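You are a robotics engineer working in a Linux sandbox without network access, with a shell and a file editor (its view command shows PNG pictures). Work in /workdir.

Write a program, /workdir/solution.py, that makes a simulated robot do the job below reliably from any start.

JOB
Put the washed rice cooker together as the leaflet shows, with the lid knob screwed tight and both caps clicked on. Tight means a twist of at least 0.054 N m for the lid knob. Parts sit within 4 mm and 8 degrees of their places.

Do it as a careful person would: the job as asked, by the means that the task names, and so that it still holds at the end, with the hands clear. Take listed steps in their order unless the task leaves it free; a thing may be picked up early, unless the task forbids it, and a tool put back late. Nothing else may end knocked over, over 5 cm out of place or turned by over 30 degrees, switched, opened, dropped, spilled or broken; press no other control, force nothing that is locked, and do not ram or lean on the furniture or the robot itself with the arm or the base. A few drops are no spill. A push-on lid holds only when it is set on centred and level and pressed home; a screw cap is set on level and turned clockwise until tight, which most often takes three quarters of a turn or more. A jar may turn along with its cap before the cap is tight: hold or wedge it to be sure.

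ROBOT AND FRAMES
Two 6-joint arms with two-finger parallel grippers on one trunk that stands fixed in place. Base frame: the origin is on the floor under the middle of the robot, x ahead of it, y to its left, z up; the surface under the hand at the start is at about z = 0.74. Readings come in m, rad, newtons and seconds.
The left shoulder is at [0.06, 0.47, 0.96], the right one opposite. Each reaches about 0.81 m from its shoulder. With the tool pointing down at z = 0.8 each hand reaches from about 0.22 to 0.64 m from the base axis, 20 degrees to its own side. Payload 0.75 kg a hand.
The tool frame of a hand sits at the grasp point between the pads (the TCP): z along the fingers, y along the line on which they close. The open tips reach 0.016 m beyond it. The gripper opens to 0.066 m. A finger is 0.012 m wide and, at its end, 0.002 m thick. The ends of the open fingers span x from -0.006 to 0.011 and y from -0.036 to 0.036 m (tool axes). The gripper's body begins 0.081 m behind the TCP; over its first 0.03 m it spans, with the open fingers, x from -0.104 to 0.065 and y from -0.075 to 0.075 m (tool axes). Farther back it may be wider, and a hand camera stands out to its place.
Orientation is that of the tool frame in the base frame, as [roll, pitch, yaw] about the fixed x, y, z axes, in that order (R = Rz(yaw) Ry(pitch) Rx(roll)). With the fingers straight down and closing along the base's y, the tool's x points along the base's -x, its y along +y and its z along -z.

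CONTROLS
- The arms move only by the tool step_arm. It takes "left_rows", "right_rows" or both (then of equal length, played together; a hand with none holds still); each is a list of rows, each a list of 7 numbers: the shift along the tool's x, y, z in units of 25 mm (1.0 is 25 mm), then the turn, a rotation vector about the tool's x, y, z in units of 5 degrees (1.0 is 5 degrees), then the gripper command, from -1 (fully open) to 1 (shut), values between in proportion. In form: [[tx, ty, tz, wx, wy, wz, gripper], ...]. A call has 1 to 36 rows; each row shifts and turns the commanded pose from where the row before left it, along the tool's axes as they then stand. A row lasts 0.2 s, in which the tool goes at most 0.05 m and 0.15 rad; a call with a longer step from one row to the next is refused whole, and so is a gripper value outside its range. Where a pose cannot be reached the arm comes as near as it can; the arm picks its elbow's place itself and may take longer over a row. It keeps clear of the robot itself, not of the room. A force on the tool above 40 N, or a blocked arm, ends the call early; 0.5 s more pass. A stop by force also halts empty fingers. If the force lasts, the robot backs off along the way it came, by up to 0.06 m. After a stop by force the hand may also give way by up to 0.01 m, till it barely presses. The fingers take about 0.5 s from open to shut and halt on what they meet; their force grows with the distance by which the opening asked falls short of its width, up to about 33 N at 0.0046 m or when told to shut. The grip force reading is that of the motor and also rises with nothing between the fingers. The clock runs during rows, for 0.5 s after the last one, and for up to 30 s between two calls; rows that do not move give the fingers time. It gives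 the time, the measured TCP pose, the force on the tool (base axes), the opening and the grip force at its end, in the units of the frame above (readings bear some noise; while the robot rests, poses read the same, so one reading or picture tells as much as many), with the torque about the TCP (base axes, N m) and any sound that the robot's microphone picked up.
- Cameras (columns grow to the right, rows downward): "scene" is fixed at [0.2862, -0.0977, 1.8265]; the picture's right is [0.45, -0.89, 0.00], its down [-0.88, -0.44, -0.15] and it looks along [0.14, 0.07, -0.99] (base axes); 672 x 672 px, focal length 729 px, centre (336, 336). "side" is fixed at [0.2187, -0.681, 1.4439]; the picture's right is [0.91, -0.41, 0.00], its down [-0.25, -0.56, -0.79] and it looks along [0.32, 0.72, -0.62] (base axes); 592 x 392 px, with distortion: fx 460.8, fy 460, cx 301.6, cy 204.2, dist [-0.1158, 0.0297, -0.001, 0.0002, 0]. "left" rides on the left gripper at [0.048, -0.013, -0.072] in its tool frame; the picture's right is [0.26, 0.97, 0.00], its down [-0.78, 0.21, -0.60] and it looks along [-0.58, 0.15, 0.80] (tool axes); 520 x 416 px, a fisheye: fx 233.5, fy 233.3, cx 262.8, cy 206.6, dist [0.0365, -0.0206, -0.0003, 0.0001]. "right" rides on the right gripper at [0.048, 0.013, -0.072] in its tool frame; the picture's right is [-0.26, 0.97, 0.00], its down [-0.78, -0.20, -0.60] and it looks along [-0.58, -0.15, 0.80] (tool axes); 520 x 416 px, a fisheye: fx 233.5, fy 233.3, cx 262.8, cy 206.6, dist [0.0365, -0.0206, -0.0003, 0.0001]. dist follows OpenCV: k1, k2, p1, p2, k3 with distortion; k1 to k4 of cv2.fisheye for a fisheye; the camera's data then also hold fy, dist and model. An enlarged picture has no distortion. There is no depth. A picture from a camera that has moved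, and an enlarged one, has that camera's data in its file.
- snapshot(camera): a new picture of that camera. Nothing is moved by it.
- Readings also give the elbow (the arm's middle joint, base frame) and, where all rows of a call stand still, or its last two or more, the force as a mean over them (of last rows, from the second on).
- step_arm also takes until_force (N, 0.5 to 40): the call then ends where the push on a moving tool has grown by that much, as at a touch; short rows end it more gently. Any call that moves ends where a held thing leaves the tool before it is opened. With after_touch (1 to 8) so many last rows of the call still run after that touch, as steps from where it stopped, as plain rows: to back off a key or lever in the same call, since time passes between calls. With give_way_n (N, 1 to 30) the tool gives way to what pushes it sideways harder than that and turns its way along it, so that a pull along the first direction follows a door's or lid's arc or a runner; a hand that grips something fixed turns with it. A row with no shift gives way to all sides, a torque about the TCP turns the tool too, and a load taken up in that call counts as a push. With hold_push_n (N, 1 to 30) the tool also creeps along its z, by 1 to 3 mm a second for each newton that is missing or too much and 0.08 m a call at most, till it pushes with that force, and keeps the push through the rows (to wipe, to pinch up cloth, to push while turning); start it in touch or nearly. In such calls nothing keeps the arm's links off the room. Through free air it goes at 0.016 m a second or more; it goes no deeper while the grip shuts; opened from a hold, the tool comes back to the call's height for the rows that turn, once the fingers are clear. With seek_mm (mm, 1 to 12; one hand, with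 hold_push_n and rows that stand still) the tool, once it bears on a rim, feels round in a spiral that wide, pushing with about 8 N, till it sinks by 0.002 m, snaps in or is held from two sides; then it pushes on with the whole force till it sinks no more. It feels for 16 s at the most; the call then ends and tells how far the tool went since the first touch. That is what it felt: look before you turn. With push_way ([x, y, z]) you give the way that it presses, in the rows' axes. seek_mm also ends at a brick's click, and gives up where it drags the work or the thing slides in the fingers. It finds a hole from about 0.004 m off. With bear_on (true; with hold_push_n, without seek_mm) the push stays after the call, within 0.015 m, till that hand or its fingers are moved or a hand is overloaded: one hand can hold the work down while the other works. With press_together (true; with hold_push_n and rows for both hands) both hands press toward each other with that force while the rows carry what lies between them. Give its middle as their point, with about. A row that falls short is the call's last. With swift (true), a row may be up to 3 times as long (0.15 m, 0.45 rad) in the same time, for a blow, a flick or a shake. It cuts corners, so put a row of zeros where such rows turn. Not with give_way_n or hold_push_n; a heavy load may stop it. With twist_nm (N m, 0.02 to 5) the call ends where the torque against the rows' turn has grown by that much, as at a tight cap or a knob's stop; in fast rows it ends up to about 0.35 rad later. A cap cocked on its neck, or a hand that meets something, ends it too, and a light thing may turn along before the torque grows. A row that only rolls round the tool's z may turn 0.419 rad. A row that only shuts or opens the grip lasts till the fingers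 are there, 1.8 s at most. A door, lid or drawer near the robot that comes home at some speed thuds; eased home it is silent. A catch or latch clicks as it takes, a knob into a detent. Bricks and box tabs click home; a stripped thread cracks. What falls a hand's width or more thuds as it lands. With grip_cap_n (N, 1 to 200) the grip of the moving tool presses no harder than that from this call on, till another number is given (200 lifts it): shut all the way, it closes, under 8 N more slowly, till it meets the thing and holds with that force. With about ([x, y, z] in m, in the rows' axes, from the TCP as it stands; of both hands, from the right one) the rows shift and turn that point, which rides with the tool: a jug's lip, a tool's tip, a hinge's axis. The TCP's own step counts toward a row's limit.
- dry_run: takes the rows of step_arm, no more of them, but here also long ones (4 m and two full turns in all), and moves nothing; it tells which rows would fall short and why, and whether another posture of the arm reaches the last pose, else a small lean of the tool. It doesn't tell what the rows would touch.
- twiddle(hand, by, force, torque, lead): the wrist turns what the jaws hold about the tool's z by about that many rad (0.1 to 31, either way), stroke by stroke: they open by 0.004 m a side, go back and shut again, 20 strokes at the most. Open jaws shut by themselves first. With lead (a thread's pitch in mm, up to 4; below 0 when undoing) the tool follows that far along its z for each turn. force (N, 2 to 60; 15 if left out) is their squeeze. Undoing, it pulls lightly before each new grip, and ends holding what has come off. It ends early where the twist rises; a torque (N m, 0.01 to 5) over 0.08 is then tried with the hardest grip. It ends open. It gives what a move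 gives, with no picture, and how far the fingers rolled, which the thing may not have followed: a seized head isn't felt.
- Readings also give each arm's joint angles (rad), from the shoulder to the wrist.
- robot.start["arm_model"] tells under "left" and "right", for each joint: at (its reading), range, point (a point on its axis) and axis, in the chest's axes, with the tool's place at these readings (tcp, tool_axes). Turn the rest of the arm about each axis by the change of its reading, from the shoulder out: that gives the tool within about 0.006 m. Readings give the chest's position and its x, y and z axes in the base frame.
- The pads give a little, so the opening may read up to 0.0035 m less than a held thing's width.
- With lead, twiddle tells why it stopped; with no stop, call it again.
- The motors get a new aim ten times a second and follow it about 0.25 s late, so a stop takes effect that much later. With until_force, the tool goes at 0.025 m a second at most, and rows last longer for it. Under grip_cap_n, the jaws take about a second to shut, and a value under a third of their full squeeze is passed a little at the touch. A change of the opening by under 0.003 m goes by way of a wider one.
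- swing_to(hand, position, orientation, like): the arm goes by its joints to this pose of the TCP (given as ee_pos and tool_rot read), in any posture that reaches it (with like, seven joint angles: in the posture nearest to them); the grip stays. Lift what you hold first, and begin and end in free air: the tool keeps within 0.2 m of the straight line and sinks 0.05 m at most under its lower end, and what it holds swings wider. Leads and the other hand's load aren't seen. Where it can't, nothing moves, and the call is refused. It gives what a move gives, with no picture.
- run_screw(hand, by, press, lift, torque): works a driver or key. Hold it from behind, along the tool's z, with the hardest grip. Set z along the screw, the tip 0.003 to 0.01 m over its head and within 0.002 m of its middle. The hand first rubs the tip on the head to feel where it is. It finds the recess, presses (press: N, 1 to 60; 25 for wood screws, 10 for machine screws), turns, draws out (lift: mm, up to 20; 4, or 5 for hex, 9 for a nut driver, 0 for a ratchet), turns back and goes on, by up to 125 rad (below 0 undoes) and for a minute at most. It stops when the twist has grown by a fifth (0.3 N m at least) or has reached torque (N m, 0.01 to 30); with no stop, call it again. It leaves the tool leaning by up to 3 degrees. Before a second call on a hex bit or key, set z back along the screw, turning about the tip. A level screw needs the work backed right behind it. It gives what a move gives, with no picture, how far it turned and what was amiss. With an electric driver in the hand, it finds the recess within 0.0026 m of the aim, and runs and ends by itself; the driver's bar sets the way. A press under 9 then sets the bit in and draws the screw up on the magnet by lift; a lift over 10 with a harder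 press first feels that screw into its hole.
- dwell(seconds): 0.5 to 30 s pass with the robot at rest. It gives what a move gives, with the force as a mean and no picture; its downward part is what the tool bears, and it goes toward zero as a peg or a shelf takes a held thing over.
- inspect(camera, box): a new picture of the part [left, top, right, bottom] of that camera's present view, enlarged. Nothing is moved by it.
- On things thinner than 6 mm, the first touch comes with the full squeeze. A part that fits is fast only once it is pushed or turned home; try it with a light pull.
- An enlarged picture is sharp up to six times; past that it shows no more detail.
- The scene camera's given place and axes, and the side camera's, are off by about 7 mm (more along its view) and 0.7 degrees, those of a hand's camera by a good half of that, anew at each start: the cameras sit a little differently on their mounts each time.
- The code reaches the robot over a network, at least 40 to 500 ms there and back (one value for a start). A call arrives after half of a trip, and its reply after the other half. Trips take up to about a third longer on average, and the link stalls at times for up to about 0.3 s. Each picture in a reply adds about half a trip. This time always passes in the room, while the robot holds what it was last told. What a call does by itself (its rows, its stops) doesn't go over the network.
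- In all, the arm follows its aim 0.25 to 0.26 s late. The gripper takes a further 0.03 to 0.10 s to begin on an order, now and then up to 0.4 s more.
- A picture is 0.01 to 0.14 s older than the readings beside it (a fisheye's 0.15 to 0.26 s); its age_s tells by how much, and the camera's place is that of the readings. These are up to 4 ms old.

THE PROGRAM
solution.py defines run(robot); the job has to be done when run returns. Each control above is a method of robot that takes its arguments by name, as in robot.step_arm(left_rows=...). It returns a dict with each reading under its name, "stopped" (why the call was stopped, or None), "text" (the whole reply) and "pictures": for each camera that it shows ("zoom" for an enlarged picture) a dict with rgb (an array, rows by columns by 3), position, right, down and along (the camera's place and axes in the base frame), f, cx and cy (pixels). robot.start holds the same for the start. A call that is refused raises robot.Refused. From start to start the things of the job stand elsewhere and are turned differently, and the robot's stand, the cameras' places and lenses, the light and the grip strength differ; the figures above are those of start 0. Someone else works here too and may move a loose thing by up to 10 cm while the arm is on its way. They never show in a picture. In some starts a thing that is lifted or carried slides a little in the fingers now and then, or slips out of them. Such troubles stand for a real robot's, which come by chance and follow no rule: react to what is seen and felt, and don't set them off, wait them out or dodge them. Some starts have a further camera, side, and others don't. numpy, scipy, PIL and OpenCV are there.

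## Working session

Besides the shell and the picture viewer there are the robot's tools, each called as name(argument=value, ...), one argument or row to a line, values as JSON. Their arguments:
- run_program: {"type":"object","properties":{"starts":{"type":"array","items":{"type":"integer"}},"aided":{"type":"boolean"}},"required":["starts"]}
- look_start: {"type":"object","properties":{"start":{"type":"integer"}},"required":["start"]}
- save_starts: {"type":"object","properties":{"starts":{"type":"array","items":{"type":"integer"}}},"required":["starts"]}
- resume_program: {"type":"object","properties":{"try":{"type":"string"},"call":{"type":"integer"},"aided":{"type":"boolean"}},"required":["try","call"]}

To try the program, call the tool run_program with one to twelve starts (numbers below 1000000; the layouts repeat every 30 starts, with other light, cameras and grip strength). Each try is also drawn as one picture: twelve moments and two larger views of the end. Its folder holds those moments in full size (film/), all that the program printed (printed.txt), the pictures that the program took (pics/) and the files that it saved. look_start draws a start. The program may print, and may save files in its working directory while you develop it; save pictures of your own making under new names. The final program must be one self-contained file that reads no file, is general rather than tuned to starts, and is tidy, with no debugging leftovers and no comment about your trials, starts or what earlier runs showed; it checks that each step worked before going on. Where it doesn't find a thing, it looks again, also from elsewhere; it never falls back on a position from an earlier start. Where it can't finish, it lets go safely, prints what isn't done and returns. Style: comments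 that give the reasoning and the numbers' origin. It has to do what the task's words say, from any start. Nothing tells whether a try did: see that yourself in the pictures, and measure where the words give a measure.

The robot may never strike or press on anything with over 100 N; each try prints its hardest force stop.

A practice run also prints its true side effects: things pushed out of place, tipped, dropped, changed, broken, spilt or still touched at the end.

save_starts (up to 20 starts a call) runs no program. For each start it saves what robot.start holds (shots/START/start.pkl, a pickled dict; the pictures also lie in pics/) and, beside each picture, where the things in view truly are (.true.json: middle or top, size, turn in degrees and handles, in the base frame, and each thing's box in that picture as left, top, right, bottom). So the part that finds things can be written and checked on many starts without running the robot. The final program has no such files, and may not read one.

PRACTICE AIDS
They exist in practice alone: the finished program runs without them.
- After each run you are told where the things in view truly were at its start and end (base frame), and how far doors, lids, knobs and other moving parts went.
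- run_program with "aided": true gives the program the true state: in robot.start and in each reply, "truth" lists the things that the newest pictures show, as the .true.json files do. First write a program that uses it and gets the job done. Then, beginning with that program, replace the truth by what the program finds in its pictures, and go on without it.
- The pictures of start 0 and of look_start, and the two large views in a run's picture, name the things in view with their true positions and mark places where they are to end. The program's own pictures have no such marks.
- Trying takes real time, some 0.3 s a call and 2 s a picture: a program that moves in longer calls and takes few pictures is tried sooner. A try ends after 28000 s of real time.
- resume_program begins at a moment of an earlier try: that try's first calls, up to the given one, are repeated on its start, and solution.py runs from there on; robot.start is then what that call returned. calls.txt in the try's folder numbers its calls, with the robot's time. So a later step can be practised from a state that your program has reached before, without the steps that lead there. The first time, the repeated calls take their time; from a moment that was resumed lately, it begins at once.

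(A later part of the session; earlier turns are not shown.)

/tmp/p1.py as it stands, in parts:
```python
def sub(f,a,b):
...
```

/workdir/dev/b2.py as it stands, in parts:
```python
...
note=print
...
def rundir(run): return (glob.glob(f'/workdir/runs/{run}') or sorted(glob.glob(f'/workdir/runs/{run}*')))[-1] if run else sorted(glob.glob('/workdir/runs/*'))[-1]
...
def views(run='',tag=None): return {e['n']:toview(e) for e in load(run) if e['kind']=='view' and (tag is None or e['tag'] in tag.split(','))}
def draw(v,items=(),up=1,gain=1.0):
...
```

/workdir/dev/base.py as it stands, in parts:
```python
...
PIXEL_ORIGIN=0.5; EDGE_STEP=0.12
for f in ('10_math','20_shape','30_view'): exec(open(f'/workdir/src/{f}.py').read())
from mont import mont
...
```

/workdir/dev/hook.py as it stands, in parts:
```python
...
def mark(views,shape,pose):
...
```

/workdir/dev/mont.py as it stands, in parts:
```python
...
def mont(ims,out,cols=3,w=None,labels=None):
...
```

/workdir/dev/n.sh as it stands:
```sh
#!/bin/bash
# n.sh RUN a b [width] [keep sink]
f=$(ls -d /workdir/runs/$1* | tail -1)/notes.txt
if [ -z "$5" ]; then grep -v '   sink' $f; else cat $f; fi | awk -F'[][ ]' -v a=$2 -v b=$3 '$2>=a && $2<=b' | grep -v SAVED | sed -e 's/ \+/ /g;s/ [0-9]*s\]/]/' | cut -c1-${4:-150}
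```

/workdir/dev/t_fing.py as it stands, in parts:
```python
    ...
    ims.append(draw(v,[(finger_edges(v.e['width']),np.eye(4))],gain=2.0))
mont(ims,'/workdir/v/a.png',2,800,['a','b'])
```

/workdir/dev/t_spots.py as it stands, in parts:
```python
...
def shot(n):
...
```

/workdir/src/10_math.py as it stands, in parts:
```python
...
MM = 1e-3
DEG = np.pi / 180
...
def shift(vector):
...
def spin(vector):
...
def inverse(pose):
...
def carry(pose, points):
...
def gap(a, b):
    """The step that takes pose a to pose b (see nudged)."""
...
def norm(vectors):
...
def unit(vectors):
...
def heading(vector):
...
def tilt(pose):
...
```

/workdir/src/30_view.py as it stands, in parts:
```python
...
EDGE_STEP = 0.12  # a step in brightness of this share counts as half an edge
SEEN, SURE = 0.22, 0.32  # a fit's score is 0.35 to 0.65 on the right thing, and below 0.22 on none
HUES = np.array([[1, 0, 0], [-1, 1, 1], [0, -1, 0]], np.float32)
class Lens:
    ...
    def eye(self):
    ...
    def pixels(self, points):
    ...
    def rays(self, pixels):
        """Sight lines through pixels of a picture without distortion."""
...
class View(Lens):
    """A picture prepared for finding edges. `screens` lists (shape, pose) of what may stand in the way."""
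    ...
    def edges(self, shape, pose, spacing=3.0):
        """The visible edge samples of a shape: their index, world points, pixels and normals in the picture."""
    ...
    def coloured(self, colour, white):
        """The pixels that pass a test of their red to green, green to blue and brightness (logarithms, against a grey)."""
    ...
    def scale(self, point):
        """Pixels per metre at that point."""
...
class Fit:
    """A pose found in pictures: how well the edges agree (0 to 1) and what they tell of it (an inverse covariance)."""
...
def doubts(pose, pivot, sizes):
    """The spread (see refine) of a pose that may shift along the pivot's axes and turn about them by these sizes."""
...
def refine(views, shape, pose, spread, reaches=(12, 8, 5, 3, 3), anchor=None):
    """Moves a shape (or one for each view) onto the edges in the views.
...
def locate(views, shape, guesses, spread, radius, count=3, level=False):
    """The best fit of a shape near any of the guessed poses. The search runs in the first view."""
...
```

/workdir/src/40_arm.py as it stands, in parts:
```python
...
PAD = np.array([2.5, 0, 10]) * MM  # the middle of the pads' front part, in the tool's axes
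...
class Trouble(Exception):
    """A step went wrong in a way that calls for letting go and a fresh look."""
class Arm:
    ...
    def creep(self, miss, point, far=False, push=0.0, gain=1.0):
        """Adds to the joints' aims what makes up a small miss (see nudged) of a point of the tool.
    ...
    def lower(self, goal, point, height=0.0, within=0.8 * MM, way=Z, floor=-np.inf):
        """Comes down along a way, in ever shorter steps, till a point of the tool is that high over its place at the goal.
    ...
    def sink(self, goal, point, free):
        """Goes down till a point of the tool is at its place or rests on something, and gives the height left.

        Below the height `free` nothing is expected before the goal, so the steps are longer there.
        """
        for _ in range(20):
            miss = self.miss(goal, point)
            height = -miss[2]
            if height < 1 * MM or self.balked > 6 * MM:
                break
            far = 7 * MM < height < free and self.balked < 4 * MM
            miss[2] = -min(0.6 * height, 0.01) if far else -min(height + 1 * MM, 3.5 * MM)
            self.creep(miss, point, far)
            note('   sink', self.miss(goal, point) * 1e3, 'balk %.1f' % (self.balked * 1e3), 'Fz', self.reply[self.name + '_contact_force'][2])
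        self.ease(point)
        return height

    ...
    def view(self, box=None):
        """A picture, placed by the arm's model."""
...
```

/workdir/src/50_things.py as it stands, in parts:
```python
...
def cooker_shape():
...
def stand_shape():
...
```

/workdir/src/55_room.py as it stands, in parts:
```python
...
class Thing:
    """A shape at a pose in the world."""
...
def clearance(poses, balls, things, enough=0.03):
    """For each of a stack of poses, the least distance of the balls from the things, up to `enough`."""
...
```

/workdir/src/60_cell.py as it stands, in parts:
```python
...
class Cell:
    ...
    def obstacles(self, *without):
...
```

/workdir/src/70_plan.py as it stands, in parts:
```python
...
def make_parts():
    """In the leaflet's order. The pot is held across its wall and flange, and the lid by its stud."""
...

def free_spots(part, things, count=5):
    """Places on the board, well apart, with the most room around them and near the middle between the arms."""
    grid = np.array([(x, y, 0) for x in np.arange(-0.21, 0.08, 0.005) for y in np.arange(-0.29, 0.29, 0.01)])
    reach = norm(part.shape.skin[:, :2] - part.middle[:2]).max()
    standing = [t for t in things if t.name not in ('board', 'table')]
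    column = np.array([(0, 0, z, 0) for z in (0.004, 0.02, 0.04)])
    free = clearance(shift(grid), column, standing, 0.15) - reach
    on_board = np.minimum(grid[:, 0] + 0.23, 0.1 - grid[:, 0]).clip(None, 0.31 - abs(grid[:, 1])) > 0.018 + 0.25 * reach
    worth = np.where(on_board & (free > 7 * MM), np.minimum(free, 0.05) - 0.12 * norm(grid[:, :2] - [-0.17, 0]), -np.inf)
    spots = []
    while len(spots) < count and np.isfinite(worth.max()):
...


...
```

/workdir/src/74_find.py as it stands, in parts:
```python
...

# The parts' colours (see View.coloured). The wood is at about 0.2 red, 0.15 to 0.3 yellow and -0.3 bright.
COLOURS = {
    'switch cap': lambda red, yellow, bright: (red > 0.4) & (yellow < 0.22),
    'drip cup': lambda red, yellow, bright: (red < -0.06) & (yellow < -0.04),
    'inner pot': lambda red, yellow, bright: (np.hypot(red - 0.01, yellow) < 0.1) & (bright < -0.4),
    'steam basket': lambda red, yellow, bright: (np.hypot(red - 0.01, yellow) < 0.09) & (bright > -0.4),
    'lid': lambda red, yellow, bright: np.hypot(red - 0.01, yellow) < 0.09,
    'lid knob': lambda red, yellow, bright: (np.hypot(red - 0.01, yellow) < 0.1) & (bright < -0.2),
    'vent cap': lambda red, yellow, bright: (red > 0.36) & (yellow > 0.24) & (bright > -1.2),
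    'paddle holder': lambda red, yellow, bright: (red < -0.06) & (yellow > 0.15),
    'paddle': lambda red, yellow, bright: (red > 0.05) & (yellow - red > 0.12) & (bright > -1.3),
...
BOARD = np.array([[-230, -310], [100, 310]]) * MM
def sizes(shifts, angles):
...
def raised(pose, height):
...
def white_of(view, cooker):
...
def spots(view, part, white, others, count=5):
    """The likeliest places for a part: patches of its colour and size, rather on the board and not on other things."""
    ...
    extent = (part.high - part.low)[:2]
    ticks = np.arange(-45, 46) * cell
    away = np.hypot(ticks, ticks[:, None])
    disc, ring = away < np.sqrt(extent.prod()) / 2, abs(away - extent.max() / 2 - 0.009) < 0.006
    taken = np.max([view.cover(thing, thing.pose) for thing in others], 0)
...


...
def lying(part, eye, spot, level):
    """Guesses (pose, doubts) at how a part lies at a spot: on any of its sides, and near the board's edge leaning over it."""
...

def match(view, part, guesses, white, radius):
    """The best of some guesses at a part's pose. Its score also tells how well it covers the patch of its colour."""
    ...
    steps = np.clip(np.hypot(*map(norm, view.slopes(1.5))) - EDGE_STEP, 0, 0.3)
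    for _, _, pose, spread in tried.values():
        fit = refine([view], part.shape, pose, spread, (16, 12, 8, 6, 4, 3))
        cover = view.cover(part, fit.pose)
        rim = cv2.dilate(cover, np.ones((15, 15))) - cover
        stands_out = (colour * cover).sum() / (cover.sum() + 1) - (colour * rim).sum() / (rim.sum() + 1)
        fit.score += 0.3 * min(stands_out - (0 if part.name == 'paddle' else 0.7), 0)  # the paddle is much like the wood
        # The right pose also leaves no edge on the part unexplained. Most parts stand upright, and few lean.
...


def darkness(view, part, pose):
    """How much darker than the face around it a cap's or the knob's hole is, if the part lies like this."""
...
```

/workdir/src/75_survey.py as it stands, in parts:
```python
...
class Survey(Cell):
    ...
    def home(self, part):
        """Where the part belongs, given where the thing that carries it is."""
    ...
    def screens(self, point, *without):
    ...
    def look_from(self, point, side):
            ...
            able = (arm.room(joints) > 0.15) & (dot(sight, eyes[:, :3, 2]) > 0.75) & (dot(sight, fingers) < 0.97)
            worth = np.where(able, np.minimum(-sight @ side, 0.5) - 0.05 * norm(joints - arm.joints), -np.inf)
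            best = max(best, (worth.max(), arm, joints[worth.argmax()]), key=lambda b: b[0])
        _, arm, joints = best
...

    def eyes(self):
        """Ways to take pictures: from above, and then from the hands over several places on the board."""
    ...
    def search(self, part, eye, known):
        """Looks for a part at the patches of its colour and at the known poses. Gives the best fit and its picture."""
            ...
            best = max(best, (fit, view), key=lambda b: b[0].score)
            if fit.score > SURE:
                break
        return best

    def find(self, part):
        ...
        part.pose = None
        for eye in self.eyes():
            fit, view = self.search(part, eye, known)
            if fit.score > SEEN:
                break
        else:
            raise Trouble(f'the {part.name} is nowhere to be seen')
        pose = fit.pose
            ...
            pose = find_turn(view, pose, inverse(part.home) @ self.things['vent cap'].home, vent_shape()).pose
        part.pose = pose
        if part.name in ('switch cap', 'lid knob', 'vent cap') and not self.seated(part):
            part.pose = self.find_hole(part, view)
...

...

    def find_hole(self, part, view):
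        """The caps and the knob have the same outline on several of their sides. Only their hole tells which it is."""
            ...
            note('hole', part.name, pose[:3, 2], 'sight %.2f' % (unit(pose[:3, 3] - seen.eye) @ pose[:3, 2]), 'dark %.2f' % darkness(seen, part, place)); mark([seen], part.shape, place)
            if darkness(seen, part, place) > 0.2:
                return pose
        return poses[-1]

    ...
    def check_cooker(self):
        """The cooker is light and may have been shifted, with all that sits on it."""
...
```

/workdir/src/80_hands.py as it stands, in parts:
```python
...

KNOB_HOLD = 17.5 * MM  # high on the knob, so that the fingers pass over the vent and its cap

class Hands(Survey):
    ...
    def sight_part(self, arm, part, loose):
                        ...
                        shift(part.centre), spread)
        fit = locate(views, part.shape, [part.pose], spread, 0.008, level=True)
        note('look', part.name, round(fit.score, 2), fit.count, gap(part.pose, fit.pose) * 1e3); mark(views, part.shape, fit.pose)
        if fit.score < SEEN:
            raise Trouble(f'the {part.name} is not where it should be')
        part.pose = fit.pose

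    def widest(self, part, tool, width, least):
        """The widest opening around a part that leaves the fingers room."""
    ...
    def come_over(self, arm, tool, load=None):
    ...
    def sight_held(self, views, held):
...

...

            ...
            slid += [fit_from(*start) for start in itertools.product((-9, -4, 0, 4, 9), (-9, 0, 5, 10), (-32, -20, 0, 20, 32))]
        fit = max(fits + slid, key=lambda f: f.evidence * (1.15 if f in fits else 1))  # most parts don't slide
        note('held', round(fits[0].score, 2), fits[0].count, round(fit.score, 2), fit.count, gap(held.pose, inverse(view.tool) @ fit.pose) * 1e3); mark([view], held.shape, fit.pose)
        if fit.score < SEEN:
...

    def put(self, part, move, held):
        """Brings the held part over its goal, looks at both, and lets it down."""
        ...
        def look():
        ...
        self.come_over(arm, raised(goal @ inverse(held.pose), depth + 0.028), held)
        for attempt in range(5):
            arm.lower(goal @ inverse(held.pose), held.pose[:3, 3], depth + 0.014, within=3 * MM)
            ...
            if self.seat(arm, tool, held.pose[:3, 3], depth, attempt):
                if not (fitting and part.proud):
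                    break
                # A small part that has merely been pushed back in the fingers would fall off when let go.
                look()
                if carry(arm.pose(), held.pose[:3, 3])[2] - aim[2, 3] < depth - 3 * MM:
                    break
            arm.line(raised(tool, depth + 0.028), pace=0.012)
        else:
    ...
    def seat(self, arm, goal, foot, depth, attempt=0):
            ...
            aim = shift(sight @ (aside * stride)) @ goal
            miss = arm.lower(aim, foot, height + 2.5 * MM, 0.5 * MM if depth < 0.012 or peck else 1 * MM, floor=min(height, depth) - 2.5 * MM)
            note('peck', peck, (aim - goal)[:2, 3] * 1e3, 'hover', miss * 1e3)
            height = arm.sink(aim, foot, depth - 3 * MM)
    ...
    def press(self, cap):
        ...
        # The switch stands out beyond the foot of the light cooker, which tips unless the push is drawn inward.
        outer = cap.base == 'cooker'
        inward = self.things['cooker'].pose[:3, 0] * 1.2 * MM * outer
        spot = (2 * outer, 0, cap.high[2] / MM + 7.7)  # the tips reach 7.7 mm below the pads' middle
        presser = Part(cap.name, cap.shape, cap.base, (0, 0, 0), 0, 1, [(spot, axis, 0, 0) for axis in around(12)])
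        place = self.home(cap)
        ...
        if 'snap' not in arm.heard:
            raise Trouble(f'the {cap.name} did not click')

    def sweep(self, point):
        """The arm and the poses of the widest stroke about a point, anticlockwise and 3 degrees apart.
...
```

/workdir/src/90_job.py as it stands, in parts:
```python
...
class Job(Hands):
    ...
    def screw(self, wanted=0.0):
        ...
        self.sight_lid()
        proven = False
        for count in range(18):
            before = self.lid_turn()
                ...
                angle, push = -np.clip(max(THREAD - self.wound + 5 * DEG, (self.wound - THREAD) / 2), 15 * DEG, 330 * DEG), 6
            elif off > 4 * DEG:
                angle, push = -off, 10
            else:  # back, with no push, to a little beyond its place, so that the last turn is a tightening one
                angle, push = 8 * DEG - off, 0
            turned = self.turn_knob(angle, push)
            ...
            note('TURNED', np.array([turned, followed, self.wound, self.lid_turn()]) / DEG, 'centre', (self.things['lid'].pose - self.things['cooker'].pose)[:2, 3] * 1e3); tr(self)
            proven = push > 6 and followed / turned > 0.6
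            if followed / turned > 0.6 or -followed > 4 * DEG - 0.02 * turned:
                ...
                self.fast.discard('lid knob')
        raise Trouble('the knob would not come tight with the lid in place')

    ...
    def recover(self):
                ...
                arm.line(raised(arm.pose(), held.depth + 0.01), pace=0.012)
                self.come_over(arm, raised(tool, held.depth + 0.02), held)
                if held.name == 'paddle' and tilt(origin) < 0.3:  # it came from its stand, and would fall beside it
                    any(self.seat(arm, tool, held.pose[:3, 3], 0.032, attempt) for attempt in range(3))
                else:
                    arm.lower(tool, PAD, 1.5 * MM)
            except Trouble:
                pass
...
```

```bash
cd /workdir && cp -r src bak/src_039 && cat /tmp/p1.py && cat > /tmp/e1.py <<'E'
exec(open('/tmp/p1.py').read())
# --- arm
sub('40_arm',"""        for _ in range(20):
            miss = self.miss(goal, point)
            height = -miss[2]""","""        for count in range(24):
            miss = self.miss(goal, point)
            height = -miss[2]""")
sub('40_arm',"""            self.creep(miss, point, far)
            note('   sink'""","""            if count < 4 and height > free + 3 * MM and norm(miss[:2]) > 1.2 * MM:
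                miss[2] = 0  # so far aside it would land on the rim
            self.creep(miss, point, far)
            note('   sink'""")
# --- colours
sub('74_find',"""# The parts' colours (see View.coloured). The wood is at about 0.2 red, 0.15 to 0.3 yellow and -0.3 bright.""",
"""# The parts' colours (see View.coloured). The wood is at about 0.2 red, 0.15 to 0.3 yellow and -0.3 bright.
# Glare makes a colour brighter and paler, but keeps its hue.""")
sub('74_find',"(red > 0.4) & (yellow < 0.22)","red - 1.5 * yellow > 0.22")
sub('74_find',"(red < -0.06) & (yellow < -0.04)","(red + yellow < -0.065) & (yellow < -0.025) & (red < -0.02)")
sub('74_find',"(np.hypot(red - 0.01, yellow) < 0.1) & (bright < -0.2),","(np.hypot(red - 0.01, yellow) < 0.1) * np.where(bright < -0.2, 1, 0.6),")
sub('74_find',"(red > 0.36) & (yellow > 0.24) & (bright > -1.2)","(red > 0.36) & (yellow > 0.24) & (bright > -1.2) | (\n        (red > 0.24) & (abs(yellow - 0.8 * red) < 0.06) & (bright > -0.2))")
sub('74_find',"(red < -0.06) & (yellow > 0.15)","(red < -0.05) & (yellow > 0.1)")
sub('74_find',"count=5):\n    \"\"\"The likeliest","count=7):\n    \"\"\"The likeliest")
sub('74_find',"""    ticks = np.arange(-45, 46) * cell
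    away = np.hypot(ticks, ticks[:, None])
""","""    offsets = np.stack(np.meshgrid(*[np.arange(-60, 61) * cell] * 2), -1)
    # Seen from the side, a part's patch is drawn out by its height.
    slant = (view.eye[:2] - BOARD.mean(0)) / view.eye[2]
    along = np.clip(offsets @ unit(slant), *np.array([-0.45, 0.45]) * part.high[2] * norm(slant) * (norm(slant) > 0.7))
    away = norm(offsets - along[..., None] * unit(slant))
""")
sub('74_find',"""    for _, _, pose, spread in tried.values():
        fit = refine([view], part.shape, pose, spread, (16, 12, 8, 6, 4, 3))
""","""    for _, _, pose, spread in tried.values():
        fit = either_way([view], part, refine([view], part.shape, pose, spread, (16, 12, 8, 6, 4, 3)))
""")
sub('74_find',"fit.score += 0.3 * min(stands_out","fit.score += 0.45 * min(stands_out")
sub('74_find','''def match(view, part''','''def either_way(views, part, fit):
    """The cup and the holder have much the same outline upside down. The edges of their mouth tell which way it is."""
    if part.name not in ('drip cup', 'paddle holder'):
        return fit
    pose = fit.pose @ shift(part.middle) @ spin(Y * np.pi) @ shift(-part.middle)
    other = refine(views, part.shape, pose, doubts(pose, shift(carry(pose, part.middle)), sizes([1, 1, 0.3], [0.5] * 3)), (4, 3, 3))
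    note('flip',round(fit.evidence),round(other.evidence),round(tilt(fit.pose)/DEG)) if len(views[0].rgb)!=672 or FLIPNOTE else 0
    return other if other.evidence > 1.1 * abs(fit.evidence) + 5 else fit


def match(view, part''')
E
python3 /tmp/e1.py && echo "FLIPNOTE=0" >> dev/hook.py && echo "FLIPNOTE=0" >> dev/b2.py; ulimit -v 3500000; timeout 560 python3 dev/t_spots.py 'switch cap,drip cup,vent cap,paddle holder'
```

```text
def sub(f,a,b):
    s=open(f).read()
    assert s.count(a)==1,(f,s.count(a),a[:60])
    open(f,'w').write(s.replace(a,b))
def between(f,a,b,new):
    s=open(f).read();i=s.index(a);j=s.index(b,i) if b else len(s)
    open(f,'w').write(s[:i]+new+s[j:])
switch cap 78 [76  0  0  0  1  0  0  0  0  1]
92:r4[ 41   2 -42] 235:r9[ 45   1 -34]
pct [[41.0, 45.0, 68.0, 123.0, 148.0], [-1.0, 1.0, 3.0, 11.0, 17.0], [-194.0, -162.0, -62.0, -33.0, -11.0]]
drip cup 74 [65  4  0  1  0  0  0  0  0  4]
7:r9[  1  -1 -45] 8:r1[-4 -5  4] 31:r1[  -7   -9 -155] 92:r9[-4 -5  2] 201:r3[-4 -5  6] 222:r9[-20 -12 -84] 224:r1[ -6  -8 -14] 229:r1[-5 -5  2] 233:r9[-23 -14 -59]
pct [[-44.0, -33.0, -15.0, -4.0, 1.0], [-26.0, -23.0, -13.0, -5.0, -1.0], [-184.0, -122.0, -44.0, 2.0, 6.0]]
vent cap 72 [70  2]
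6:r1[  40   28 -159] 210:r1[ 27  24 -10]
pct [[27.0, 41.0, 53.0, 72.0, 79.0], [24.0, 27.0, 41.0, 73.0, 111.0], [-159.0, -106.0, -34.0, -17.0, 2.0]]
paddle holder 78 [73  2  0  0  0  0  0  0  0  3]
0:r9[ -9  28 -90] 11:r9[-27  60 -20] 206:r1[-10  14 -28] 210:r1[ -19   45 -131] 225:r9[-27  51 -72]
pct [[-44.0, -28.0, -18.0, -9.0, -9.0], [14.0, 15.0, 34.0, 67.0, 85.0], [-151.0, -108.0, -46.0, -19.0, 12.0]]Traceback (most recent call last):
  File "/tmp/e1.py", line 3, in <module>
    sub('40_arm',"""        for _ in range(20):
    ~~~^^^^^^^^^^^^^^^^^^^^^^^^^^^^^^^^^^^^^^^^
                miss = self.miss(goal, point)
                ^^^^^^^^^^^^^^^^^^^^^^^^^^^^^
                height = -miss[2]""","""        for count in range(24):
                ^^^^^^^^^^^^^^^^^^^^^^^^^^^^^^^^^^^^^^^^^^^^^^^^^^^^^^^
                miss = self.miss(goal, point)
                ^^^^^^^^^^^^^^^^^^^^^^^^^^^^^
                height = -miss[2]""")
                ^^^^^^^^^^^^^^^^^^^^^
  File "<string>", line 2, in sub
FileNotFoundError: [Errno 2] No such file or directory: '40_arm'
```

```bash
cd /workdir && cat > /tmp/p1.py <<'E'
def path(f): return f if '/' in f else f'/workdir/src/{f}.py'
def sub(f,a,b):
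    f=path(f);s=open(f).read()
    assert s.count(a)==1,(f,s.count(a),a[:60])
    open(f,'w').write(s.replace(a,b))
def between(f,a,b,new):
    f=path(f);s=open(f).read();i=s.index(a);j=s.index(b,i) if b else len(s)
    open(f,'w').write(s[:i]+new+s[j:])
E
cp /tmp/p1.py dev/p1.py; python3 /tmp/e1.py && echo "FLIPNOTE=0" >> dev/hook.py && echo "FLIPNOTE=0" >> dev/b2.py; ulimit -v 3500000; timeout 560 python3 dev/t_spots.py 'switch cap,drip cup,vent cap,paddle holder' | grep -v pct
```

```text
switch cap 78 [78]

drip cup 74 [56 15  2  0  0  0  0  0  0  1]
3:r1[ -18  -11 -115] 7:r9[  1  -1 -45] 14:r1[-13 -12 -33] 16:r1[-22 -17 -38] 19:r1[ -8  -9 -15] 21:r1[-10 -10 -23] 30:r1[-15 -12 -65] 31:r2[  -7   -9 -155] 36:r1[-12 -11 -29] 200:r1[-10 -10 -52] 205:r1[ -35  -23 -119] 207:r1[-18 -16 -39] 216:r1[-16 -14   5] 232:r1[-23 -16 -44] 234:r1[ -7  -8 -31] 235:r1[-36 -23 -88] 236:r2[ -8  -9 -17] 237:r1[-15 -15 -36]
vent cap 72 [70  1  1]
6:r1[  40   28 -159] 233:r2[ 46  73 -31]
paddle holder 78 [74  1  0  0  0  0  0  0  0  3]
0:r9[ -9  28 -90] 11:r9[-27  60 -20] 210:r1[ -19   45 -131] 234:r9[ -23   45 -129]
```

```bash
cd /workdir && cat > /tmp/a.py <<'E'
import sys;sys.argv=sys.argv[:1]
exec(open('/workdir/dev/t_spots.py').read())
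ims=[];L=[]
for n,name in ((16,'drip cup'),(205,'drip cup'),(236,'drip cup'),(234,'paddle holder')):
    v,T,c=shot(n);part=next(p for p in parts if p.name==name);w=white_of(v,Thing('cooker',ck,np.eye(4)))
    im=draw(v);im[v.coloured(COLOURS[name],w)>0]=(255,255,0)
    for i,s in enumerate(spots(v,part,w,[Thing('cooker',ck,np.eye(4))])): cv2.putText(im,str(i),tuple(v.pixels(s).astype(int)),0,.8,(0,0,255),2)
    b=T[name]['box'];cv2.rectangle(im,b[:2],b[2:],(255,0,255),1);ims.append(im);L.append(str(n))
mont(ims,'/workdir/v/a.png',4,420,L)
E
python3 /tmp/a.py
```

```text
(no output)
```

View /workdir/v/a.png

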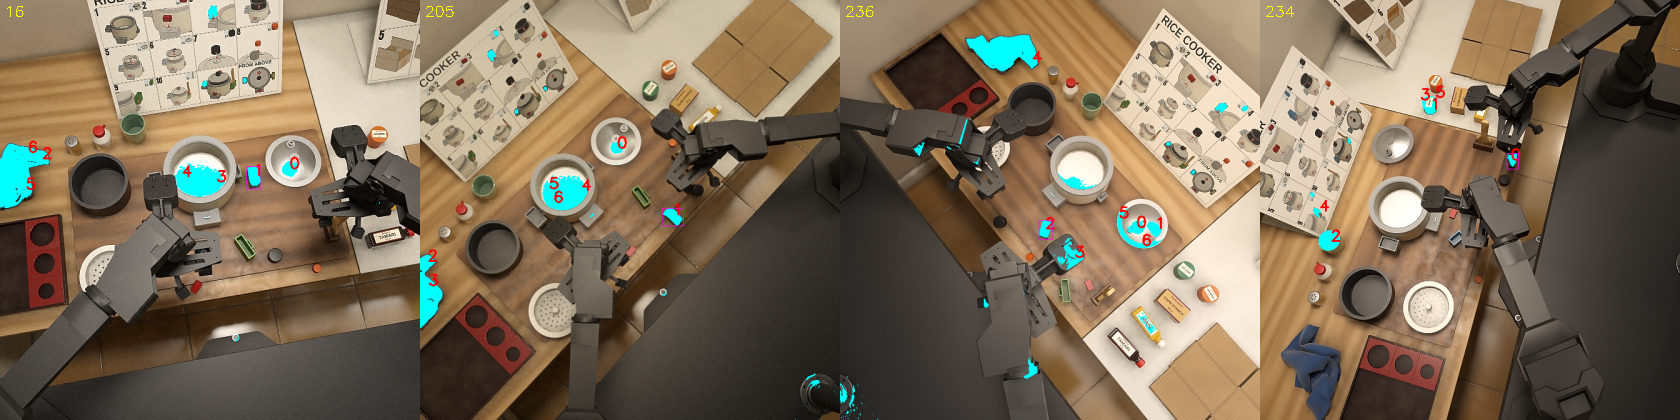

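```bash
cd /workdir && cat > /tmp/e2.py <<'E'
exec(open('/tmp/p1.py').read())
sub('74_find',"(red + yellow < -0.065) & (yellow < -0.025) & (red < -0.02)","(red + yellow < -0.065) & (np.maximum(red, yellow) < -0.02) & (bright < 0.15)")
# --- survey
sub('75_survey',"""            worth = np.where(able, np.minimum(-sight @ side, 0.5) - 0.05 * norm(joints - arm.joints), -np.inf)
""","""            rays = point - sight[:, None] * np.arange(0.03, 0.2, 0.01)[:, None]
            free = clearance(shift(rays.reshape(-1, 3)), np.zeros((1, 4)), self.obstacles('board', 'table', 'trunk'))
            blocked = free.reshape(len(rays), -1).min(1) < 0.01
            worth = np.where(able, np.minimum(-sight @ side, 0.5) - 0.05 * norm(joints - arm.joints) - blocked, -np.inf)
""")
sub('75_survey',"""            if fit.score > SURE:
                break
        return best
""","""            if fit.score > PLAIN:
                break
        return best

    def search_all(self, part, known):
        \"\"\"Searches from above and then from the hands, until the part is seen surely. Gives the best fit and its picture.\"\"\"
        best = Fit(None, 0.0, None, 0), None
        for eye in self.eyes():
            best = max(best, self.search(part, eye, known), key=lambda b: b[0].score)
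            if best[0].score > (SEEN if part.name == 'paddle' else SURE):  # the paddle shows little against the wood
                break
        return best
""")
sub('75_survey',"""        for eye in self.eyes():
            fit, view = self.search(part, eye, known)
            if fit.score > SEEN:
                break
        else:
            raise Trouble""","""        fit, view = self.search_all(part, known)
        if fit.score < SEEN:
            raise Trouble""")
between('75_survey',"""        for eye in self.eyes():
            fit, view = self.search(both""","    def find_hole","""        fit, view = self.search_all(both, [])
        if fit.score > SEEN:
            mark([view], both.shape, fit.pose)
            self.things['stand'] = Thing('stand', stand_shape(), fit.pose)
            self.things['paddle'].pose = raised(fit.pose, 2 * MM)
        return fit.score > SEEN

""")
sub('30_view',"SEEN, SURE = 0.22, 0.32  #","SEEN, SURE, PLAIN = 0.22, 0.32, 0.39  #")
sub('75_survey',"            if darkness(seen, part, place) > 0.2:\n","            if darkness(seen, part, place) > (0.55 if part.name == 'switch cap' else 0.2):  # its slot shows about 1\n")
# --- hands
sub('80_hands',"""        fit = locate(views, part.shape, [part.pose], spread, 0.008, level=True)
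        note('look'""","""        fit = either_way(views, part, locate(views, part.shape, [part.pose], spread, 0.008, level=True))
        note('look'""")
sub('80_hands',"""        fit = max(fits + slid, key=lambda f: f.evidence * (1.15 if f in fits else 1))  # most parts don't slide
""","""        # Most parts don't slide, and few by much.
        fit = max(fits + slid, key=lambda f: f.evidence * (1.15 if f in fits else 1) /
                  (1 + (norm(gap(view.tool @ held.pose, f.pose)[3:]) / (22 * DEG)) ** 2))
""")
sub('80_hands',"""    def put(self""","""    def tipping(self, views, part):
        \"\"\"How the cooker is seen to have tipped toward a part that presses on its side.\"\"\"
        base = self.things[part.base]
        if base.name != 'cooker':
            return np.eye(4)
        pivot = base.pose @ spin(Z * heading(part.home[:3, 3])) @ shift(X * FOOT)
        poses = [pivot @ spin(Y * angle * DEG) @ inverse(pivot) @ base.pose for angle in (0, 3, 6, 10, 14)]
        fits = [refine(views, base.shape, pose, doubts(pose, pivot, sizes([2, 2, 0.5], [0.5, 4, 1.5])), (14, 9, 6, 4, 3))
                for pose in poses]
        note('tipping', *['%.2f/%.1f' % (f.score, tilt(f.pose) / DEG) for f in fits])
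        return max(fits, key=lambda f: f.score).pose @ inverse(base.pose)

    def put(self""")
sub('80_hands',"""KNOB_HOLD =""","""FOOT = 38 * MM  # so far from its axis the cooker rocks; empty, it does so under 5 N on its switch
KNOB_HOLD =""")
sub('80_hands',"for attempt in range(5):","for attempt in range(7):")
sub('80_hands',"""                if not (fitting and part.proud):
                    break
                # A small part that has merely been pushed back in the fingers would fall off when let go.
                look()
                if carry(arm.pose(), held.pose[:3, 3])[2] - aim[2, 3] < depth - 3 * MM:
                    break
""","""                if not fitting or part.radius > 0.05:
                    break
                # A small part that was merely pushed back in the fingers, or has tipped the cooker, would fall off.
                place = self.tipping(look(), part) @ goal
                note('left', (inverse(place) @ arm.pose() @ held.pose)[:3, 3] * 1e3)
                if (inverse(place) @ arm.pose() @ held.pose)[2, 3] < depth - 3 * MM:
                    break
""")
sub('80_hands',"""            miss = arm.lower(aim, foot, height + 2.5 * MM, 0.5 * MM if depth < 0.012 or peck else 1 * MM, floor=min(height, depth) - 2.5 * MM)
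""","""            if depth < 0.012:
                height = max(height, depth)  # a cap is lifted clear, so that it drags nothing along
            miss = arm.lower(aim, foot, height + 2.5 * MM, 0.5 * MM if depth < 0.012 or peck else 1 * MM, floor=min(height, depth) - 2.5 * MM)
""")
sub('80_hands',"""        outer = cap.base == 'cooker'
""","""        outer = cap.base == 'cooker'
        if outer:
            self.check_cooker()
""")
sub('80_hands',"""            raise Trouble(f'the {cap.name} did not click')
""","""            raise Trouble(f'the {cap.name} did not click')
        cap.pose = self.home(cap)
""")
# --- job
sub('90_job',"        proven = False\n","        proven, lag = False, 2 * DEG  # under a hard push the knob falls some degrees behind the hand\n")
sub('90_job',"""            elif off > 4 * DEG:
                angle, push = -off, 10
""","""            elif off > 3.5 * DEG:
                angle, push = -off - lag, 10
""")
sub('90_job',"angle, push = 8 * DEG - off, 0","angle, push = 9 * DEG - off, 0")
between('90_job',"            proven = push > 6 and","        raise Trouble('the knob would","""            dragged = followed / turned > 0.6 or -followed > 3.5 * DEG - 0.02 * turned
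            proven = push > 6 and (dragged or proven)
            if push > 6:
                lag = np.clip(followed - turned, 0, 8 * DEG)
            if dragged:
                self.fast.add('lid knob')
            elif push <= 6 or turned < -13 * DEG:
                self.fast.discard('lid knob')
""")
sub('90_job',"""                self.come_over(arm, raised(tool, held.depth + 0.02), held)
                if held.name == 'paddle' and tilt(origin) < 0.3:  # it came from its stand, and would fall beside it
""","""                stood = held.name == 'paddle' and tilt(origin) < 0.3
                self.come_over(arm, raised(tool, 0.02 + (held.depth if stood else held.radius)), held)
                if stood:  # it came from its stand, and would fall beside it
""")
sub('90_job',"""                    arm.lower(tool, PAD, 1.5 * MM)
""","""                    arm.sink(raised(tool, 1 * MM), PAD, np.inf)  # by feel, as it may hang askew
""")
E
python3 /tmp/e2.py; sed -n '/^def clearance/,$p' src/55_room.py
cat > /tmp/a.py <<'E'
exec(open('/workdir/dev/b2.py').read())
FLIPNOTE=1
P={p.name:p for p in make_parts()}
V=views('039_start101');v=V[55];part=P['paddle holder'];ck=Thing('cooker',cooker_shape(),np.eye(4));w=white_of(V[54] if V[54].focal[0]<1000 else [x for x in V.values() if x.e['cam']=='scene' and x.focal[0]<1000][1],ck)
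spot=np.array([-198,-330,25.2])*MM;note=lambda *a:None
f=match(v,part,lying(part,v.eye,spot,0),w,.25*part.radius+.003);print(f.score,tilt(f.pose)/DEG,f.pose[:3,2],f.evidence)
note=print;either_way([v],part,f)
flip=shift(part.middle)@spin(Y*np.pi)@shift(-part.middle)
for n in (645,):
    for T in (f.pose,f.pose@flip): either_way([V[n]],part,locate([V[n]],part.shape,[T],doubts(T,shift(carry(T,part.middle)),sizes([3,3,2],[5,5,6])),.008,level=True))
T=part.home
for run,n in (('039_start101',702),('039_start91',None),('039_start93',None),('039_start99',None)):
    V=views(run)
    for name in ('paddle holder','drip cup'):
        part=P[name];T=part.home
        for m,v in V.items():
            if v.e['tag']=='after' and v.e['cam']!='scene' and norm(carry(v.e['tool'],PAD)[:2]-T[:2,3])<.03 and carry(v.e['tool'],PAD)[2]>.1:
                v.screens.append((ck.shape,np.eye(4)));print(run,m,name,end=' ');either_way([v],part,locate([v],part.shape,[T],doubts(T,shift(carry(T,part.middle)),sizes([3,3,2],[5,5,6])),.008,level=True))
E
timeout 500 python3 /tmp/a.py
```

```text
def clearance(poses, balls, things, enough=0.03):
    """For each of a stack of poses, the least distance of the balls from the things, up to `enough`."""
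    points = carry(poses, balls[:, :3])
    radii = np.broadcast_to(balls[:, 3], points.shape[:2])
    least = np.full(points.shape[:2], enough)
    extent = (norm(balls[:, :3]) + balls[:, 3]).max()
    for thing in things:
        if (norm(poses[:, :3, 3] - thing.centre) < thing.radius + extent + enough).any():
            local = carry(inverse(thing.pose), points)
            near = np.maximum(thing.low - local, local - thing.high).max(-1) - radii < least
            if near.any():
                least[near] = np.minimum(least[near], thing.shape.distance(local[near]) - radii[near])
    return least.min(1)
0.6502853665488729 126.65945202322906 [-0.   0.8 -0.6] 127.3644684984664
flip 127 117 127
flip 76 54 127
flip 137 117 51
039_start101 702 paddle holder flip 113 136 2
039_start101 136 drip cup flip 94 55 1
039_start91 600 paddle holder flip 124 47 2
039_start91 637 paddle holder flip 37 14 3
039_start91 140 drip cup flip 114 64 1
039_start93 765 paddle holder flip 84 40 1
039_start93 818 paddle holder flip 3 0 4
039_start93 406 drip cup flip 118 57 0
039_start93 438 drip cup flip 16 10 1
039_start99 844 paddle holder flip 138 41 2
039_start99 877 paddle holder flip 27 -2 1
039_start99 132 drip cup flip 105 63 1
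```

```bash
cd /workdir && cat > /tmp/a.py <<'E'
exec(open('/workdir/dev/b2.py').read())
P={p.name:p for p in make_parts()}
V=views('039_start101');v=V[55];part=P['paddle holder'];ck=Thing('cooker',cooker_shape(),np.eye(4));w=white_of([x for x in V.values() if x.e['cam']=='scene' and x.focal[0]<1000][1],ck)
spot=np.array([-198,-330,25.2])*MM;note=lambda *a:None
f=match(v,part,lying(part,v.eye,spot,0),w,.25*part.radius+.003)
flip=shift(part.middle)@spin(Y*np.pi)@shift(-part.middle)
ims=[];L=[]
for n in (55,645):
  for T in (f.pose,f.pose@flip):
    g=locate([V[n]],part.shape,[T],doubts(T,shift(carry(T,part.middle)),sizes([3,3,2],[5,5,6])),.008,level=True)
    im=draw(V[n],[(part.shape,g.pose)],up=2,gain=1.3);c=(V[n].pixels(carry(g.pose,part.middle))*2).astype(int);r=int(V[n].scale(g.pose[:3,3])*.085)
    ims.append(im[max(c[1]-r,0):c[1]+r,max(c[0]-r,0):c[0]+r]);L.append('%d t%d %.2f %d'%(n,tilt(g.pose)/DEG,g.score,g.count))
mont(ims,'/workdir/v/a.png',4,450,L)
E
timeout 500 python3 /tmp/a.py
```

```text
(no output)
```

View /workdir/v/a.png

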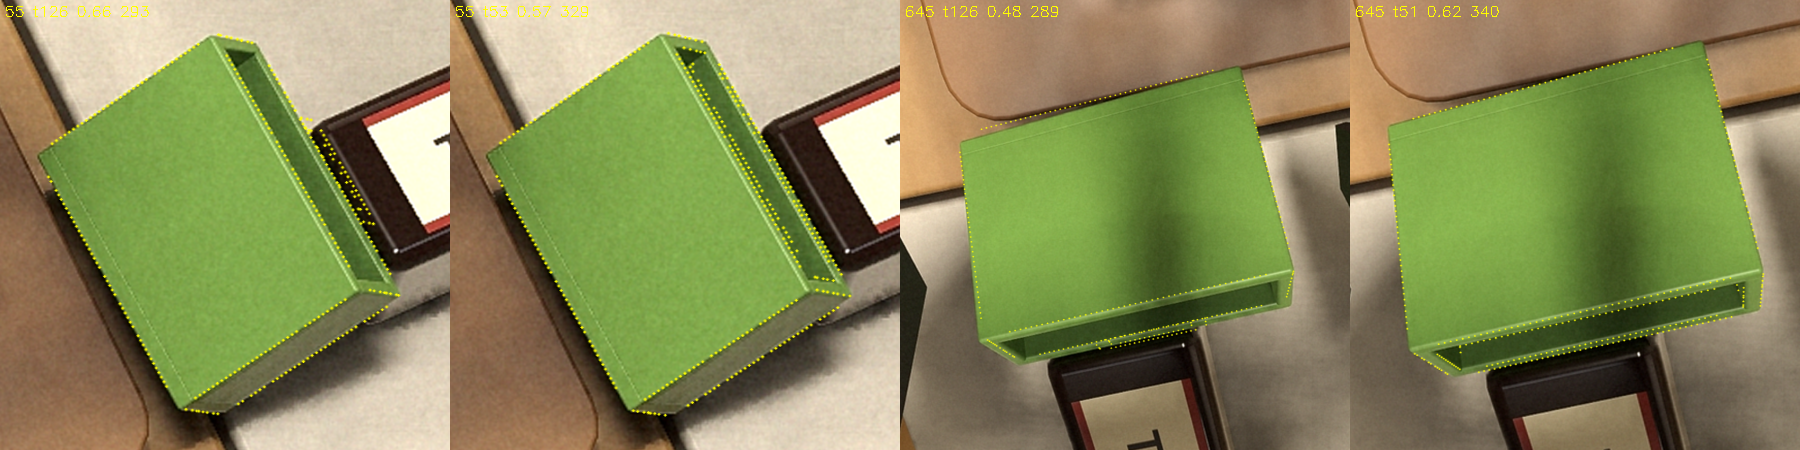

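```bash
cd /workdir && cat > /tmp/e3.py <<'E'
exec(open('/tmp/p1.py').read())
between('74_find','def either_way','def match(view, part','''def either_way(view, part, pose):
    """The cup and the holder have much the same outline upside down. The rim of their mouth tells which way it is."""
    facing = unit(view.eye - carry(pose, part.middle)) @ pose[:3, 2]
    if part.name not in ('drip cup', 'paddle holder') or abs(facing) < 0.3:
        return pose
    toward, away = [pose, pose @ shift(part.middle) @ spin(Y * np.pi) @ shift(-part.middle)][::1 if facing > 0 else -1]
    spread = doubts(toward, shift(carry(pose, part.middle)), sizes([1, 1, 1], [2, 2, 2]))
    place = refine([view], part.shape, toward, spread, (9, 6, 4, 3)).pose
    _, world, pixels, normals = view.edges(part.shape, place)
    local = carry(inverse(place), world)
    rim = (local[:, 2] > part.high[2] - 0.5 * MM) & (abs(local[:, :2]) < -part.low[:2] - 2 * MM).all(1)
    if rim.sum() < 20:
        return pose
    strength = view.match(pixels[rim], normals[rim], 2.5)[1].mean()
    note('mouth', part.name, 'facing %.2f' % facing, rim.sum(), round(strength, 2))
    return toward if strength > 0.33 else away if strength < 0.17 else pose


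''')
sub('74_find',"either_way([view], part, refine([view], part.shape, pose, spread, (16, 12, 8, 6, 4, 3)))","refine([view], part.shape, pose, spread, (16, 12, 8, 6, 4, 3))")
sub('80_hands',"either_way(views, part, locate(views, part.shape, [part.pose], spread, 0.008, level=True))","locate(views, part.shape, [part.pose], spread, 0.008, level=True)")
sub('80_hands',"""should be')
        part.pose = fit.pose

    def widest""","""should be')
        part.pose = either_way(views[0], part, fit.pose)

    def widest""")
sub('75_survey',"        part.pose = pose\n        if part.name in ('switch cap'","        part.pose = either_way(view, part, pose)\n        if part.name in ('switch cap'")
E
python3 /tmp/e3.py; sed -i '/FLIPNOTE/d' dev/hook.py dev/b2.py
cat > /tmp/a.py <<'E'
exec(open('/workdir/dev/b2.py').read())
P={p.name:p for p in make_parts()};ck=Thing('cooker',cooker_shape(),np.eye(4))
import re
def nt(*a): print(*a[2:],end='; ')
for run in ('039_start101','039_start91','039_start92','039_start93','039_start99','039_start98','039_start97'):
    V=views(run);print('\n',run)
    txt=open(rundir(run)+'/notes.txt').read()
    w=white_of([x for x in V.values() if x.e['cam']=='scene' and x.focal[0]<1000][1],ck)
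    for name in ('paddle holder','drip cup'):
        part=P[name];S=[(float(m[4]),int(m[0]),np.array(m[1:4],float)*MM) for m in re.findall(r'\[(\d+) \d+s\] search '+name+r' \[ *(\S+) +(\S+) +(\S+?) *\] (\S+)',txt)]
        _,n,spot=max(S[:5],key=lambda s:s[0]);v=V[n];note=nt
        f=match(v,part,lying(part,v.eye,spot,0),w,.25*part.radius+.003);print(name,'scene t%d'%(tilt(f.pose)/DEG),end=' ');T=either_way(v,part,f.pose);print('-> t%d'%(tilt(T)/DEG),end=' | ')
        for m in re.findall(r'\[(\d+) \d+s\] look '+name,txt):
            v=V[int(m)];v=V[int(m)-1] if v.fisheye else v;v.screens.append((ck.shape,np.eye(4)))
            G=part.home if norm(carry(v.e['tool'],PAD)[:2]-part.home[:2,3])<.03 else T
            g=locate([v],part.shape,[G],doubts(G,shift(carry(G,part.middle)),sizes([3,3,2],[5,5,6])),.008,level=True)
            if g.score>.35: print(m,end=' ');either_way(v,part,g.pose)
        print()
E
timeout 550 python3 /tmp/a.py
```

```text
 039_start101
paddle holder scene t126 -> t126 | 645 facing -0.40 99 0.78; 702 facing 0.43 94 0.24; 
drip cup scene t0 facing 0.94 85 0.85; -> t0 | 108 facing 0.83 86 0.9; 136 facing 0.85 86 0.85; 

 039_start91
paddle holder scene t0 facing 0.92 108 0.86; -> t0 | 561 facing 0.99 108 0.83; 600 facing 0.99 108 0.81; 
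drip cup scene t0 facing 0.99 86 0.8; -> t0 | 118 facing 0.88 74 0.81; 140 facing 0.87 86 0.85; 

 039_start92
paddle holder scene t0 facing 0.99 108 0.8; -> t0 | 636 facing 0.72 107 0.9; 680 facing 0.75 108 0.9; 
drip cup scene t0 facing 1.00 61 0.82; -> t0 | 162 facing 0.88 86 0.78; 188 facing 0.87 86 0.83; 

 039_start93
paddle holder scene t0 facing 0.93 108 0.92; -> t0 | 740 facing 0.75 108 0.92; 765 facing 0.75 101 0.71; 
drip cup scene t0 facing 0.98 86 0.78; -> t0 | 382 facing 0.94 86 0.79; 406 facing 0.94 85 0.85; 

 039_start99
paddle holder scene t89 facing -0.41 100 0.12; -> t89 | 790 844 facing 0.99 86 0.83; 
drip cup scene t0 facing 0.99 86 0.82; -> t0 | 107 facing 0.88 75 0.85; 132 facing 0.87 86 0.81; 

 039_start98
paddle holder scene t0 facing 0.98 108 0.8; -> t0 | 1339 facing 0.95 108 0.79; 1341 facing 0.94 108 0.85; 1397 facing 0.96 108 0.79; 
drip cup scene t0 facing 0.99 86 0.78; -> t0 | 211 facing 0.91 75 0.81; 260 facing 0.79 83 0.78; 

 039_start97
paddle holder scene t0 facing 0.93 106 0.92; -> t0 | 700 facing 0.99 108 0.82; 746 facing 0.99 108 0.83; 
drip cup scene t0 facing 0.96 86 0.83; -> t0 | 117 facing 0.84 86 0.86; 161 facing 0.83 86 0.82; 
```

```bash
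cd /workdir && python3 - <<'E'
exec(open('/tmp/p1.py').read())
sub('74_find',"abs(facing) < 0.3","abs(facing) < 0.22")
sub('74_find',"    return toward if strength > 0.33 else away if strength < 0.17 else pose\n","    return toward if strength > 0.55 else away if strength < 0.35 else pose  # a rim gives 0.7 or more, a floor about 0.2\n")
E
grep -n "TROUBLE" runs/039_start97/notes.txt runs/039_start99/notes.txt | cut -c1-120; bash dev/n.sh 039_start97 162 185 130 | head -12; grep -A0 "vent cap\|TROUBLE" runs/039_start97/notes.txt | sed -n '5,40p' | sed -e 's/ \+/ /g;s/ [0-9]*s\]/]/' | cut -c1-130
```

```text
runs/039_start97/notes.txt:98:[166 287s] TROUBLE the inner pot is not where it should be
runs/039_start97/notes.txt:275:[517 1001s] TROUBLE the vent cap is not where it should be
runs/039_start97/notes.txt:281:[525 1011s] TROUBLE the vent cap is not where it should be
runs/039_start97/notes.txt:288:[539 1027s] TROUBLE the fingers do not hold it
runs/039_start99/notes.txt:431:[782 1364s] TROUBLE the paddle holder is not where it should be
[163] cooker 0.55 [0.1 0.4 0. 0. 0. 0.2]
[164] check inner pot 0.43 [ 0.1 0. 0. -0.3 -0.2 -0. ]
[164] ===== inner pot Lw7:19@-22>19@-67
[166] look inner pot 0.08 222 [-1.6 -7.2 0.1 0.2 -0.5 0. ]
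[166] TROUBLE the inner pot is not where it should be
[170] cooker 0.56 [0.1 0.3 0. 0. 0. 0.2]
[172] search inner pot [ 32. 202. 46.8] 0.46
[172] ===== inner pot Lw7:19@-22>19@-22
[174] look inner pot 0.53 197 [-0.4 0.1 -0.4 0.9 3.5 0. ]
[180] pick miss [-0. -0.7 -0.7 -4.3 2.8 -0.2]
[181] shut pad [ 2.3 254.8 70.2] w 5.8 gf 33 F [ 1.1 -0.4 0.3] M [ 4. -1. -2.]
[182] lifted pad [ 1.6 255. 98.3] w 5.8 gf 33 F [-0.1 -0.2 -6.2] M [ 4. -11. 3.]
--
[499] check vent cap 0.44 [-0. -0. -0. 0.4 1.1 -0. ]
--
[515] ===== vent cap Rw19:44@-75>45@42
[517] look vent cap 0.21 84 [ 2.4 10.2 -0.8 4.2 0.1 -0. ]
[517] TROUBLE the vent cap is not where it should be
--
[523] search vent cap [-242. -292. 8.4] 0.6
[523] hole vent cap [-0. -0. -1.] sight 0.96 dark 0.00
[523] ===== vent cap Rw19:45@-75>45@42
[525] look vent cap 0.19 85 [ 3.1 10.7 -0.4 4.3 -0.6 -0. ]
[525] TROUBLE the vent cap is not where it should be
--
[531] search vent cap [-242. -292. 8.4] 0.6
[531] hole vent cap [-0. -0. -1.] sight 0.96 dark 0.00
[531] ===== vent cap Rw19:45@-90>45@57
[533] look vent cap 0.25 80 [ 2.7 -2. -0.2 1.3 -5.4 -0. ]
--
[539] TROUBLE the fingers do not hold it
--
[545] search vent cap [-250. -294. 8.4] 0.68
[545] hole vent cap [-0. -0. -1.] sight 0.96 dark -0.00
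[545] ===== vent cap Rw19:44@75>45@57
[547] look vent cap 0.65 79 [ 0.8 -1.3 -0.2 -4.1 2.6 0. ]
--
[571] look vent cap 0.61 77 [ 0.4 0. -0.6 39.1 -1.7 -0. ]
--
[695] FIT vent cap True {'vent cap', 'switch cap', 'lid knob'}
[695] truth vent cap vent cap [606. 56. 900.] y-173.0 t0; rice cook [552. 65. 802.] y-90.0 t0;
--
[746] FIT paddle holder True {'vent cap', 'switch cap', 'lid knob'}
--
[777] FIT paddle True {'vent cap', 'switch cap', 'lid knob'}
--
[783] check vent cap 0.48 [ 0. 0.2 -0. -0.4 -0.1 0. ]
```

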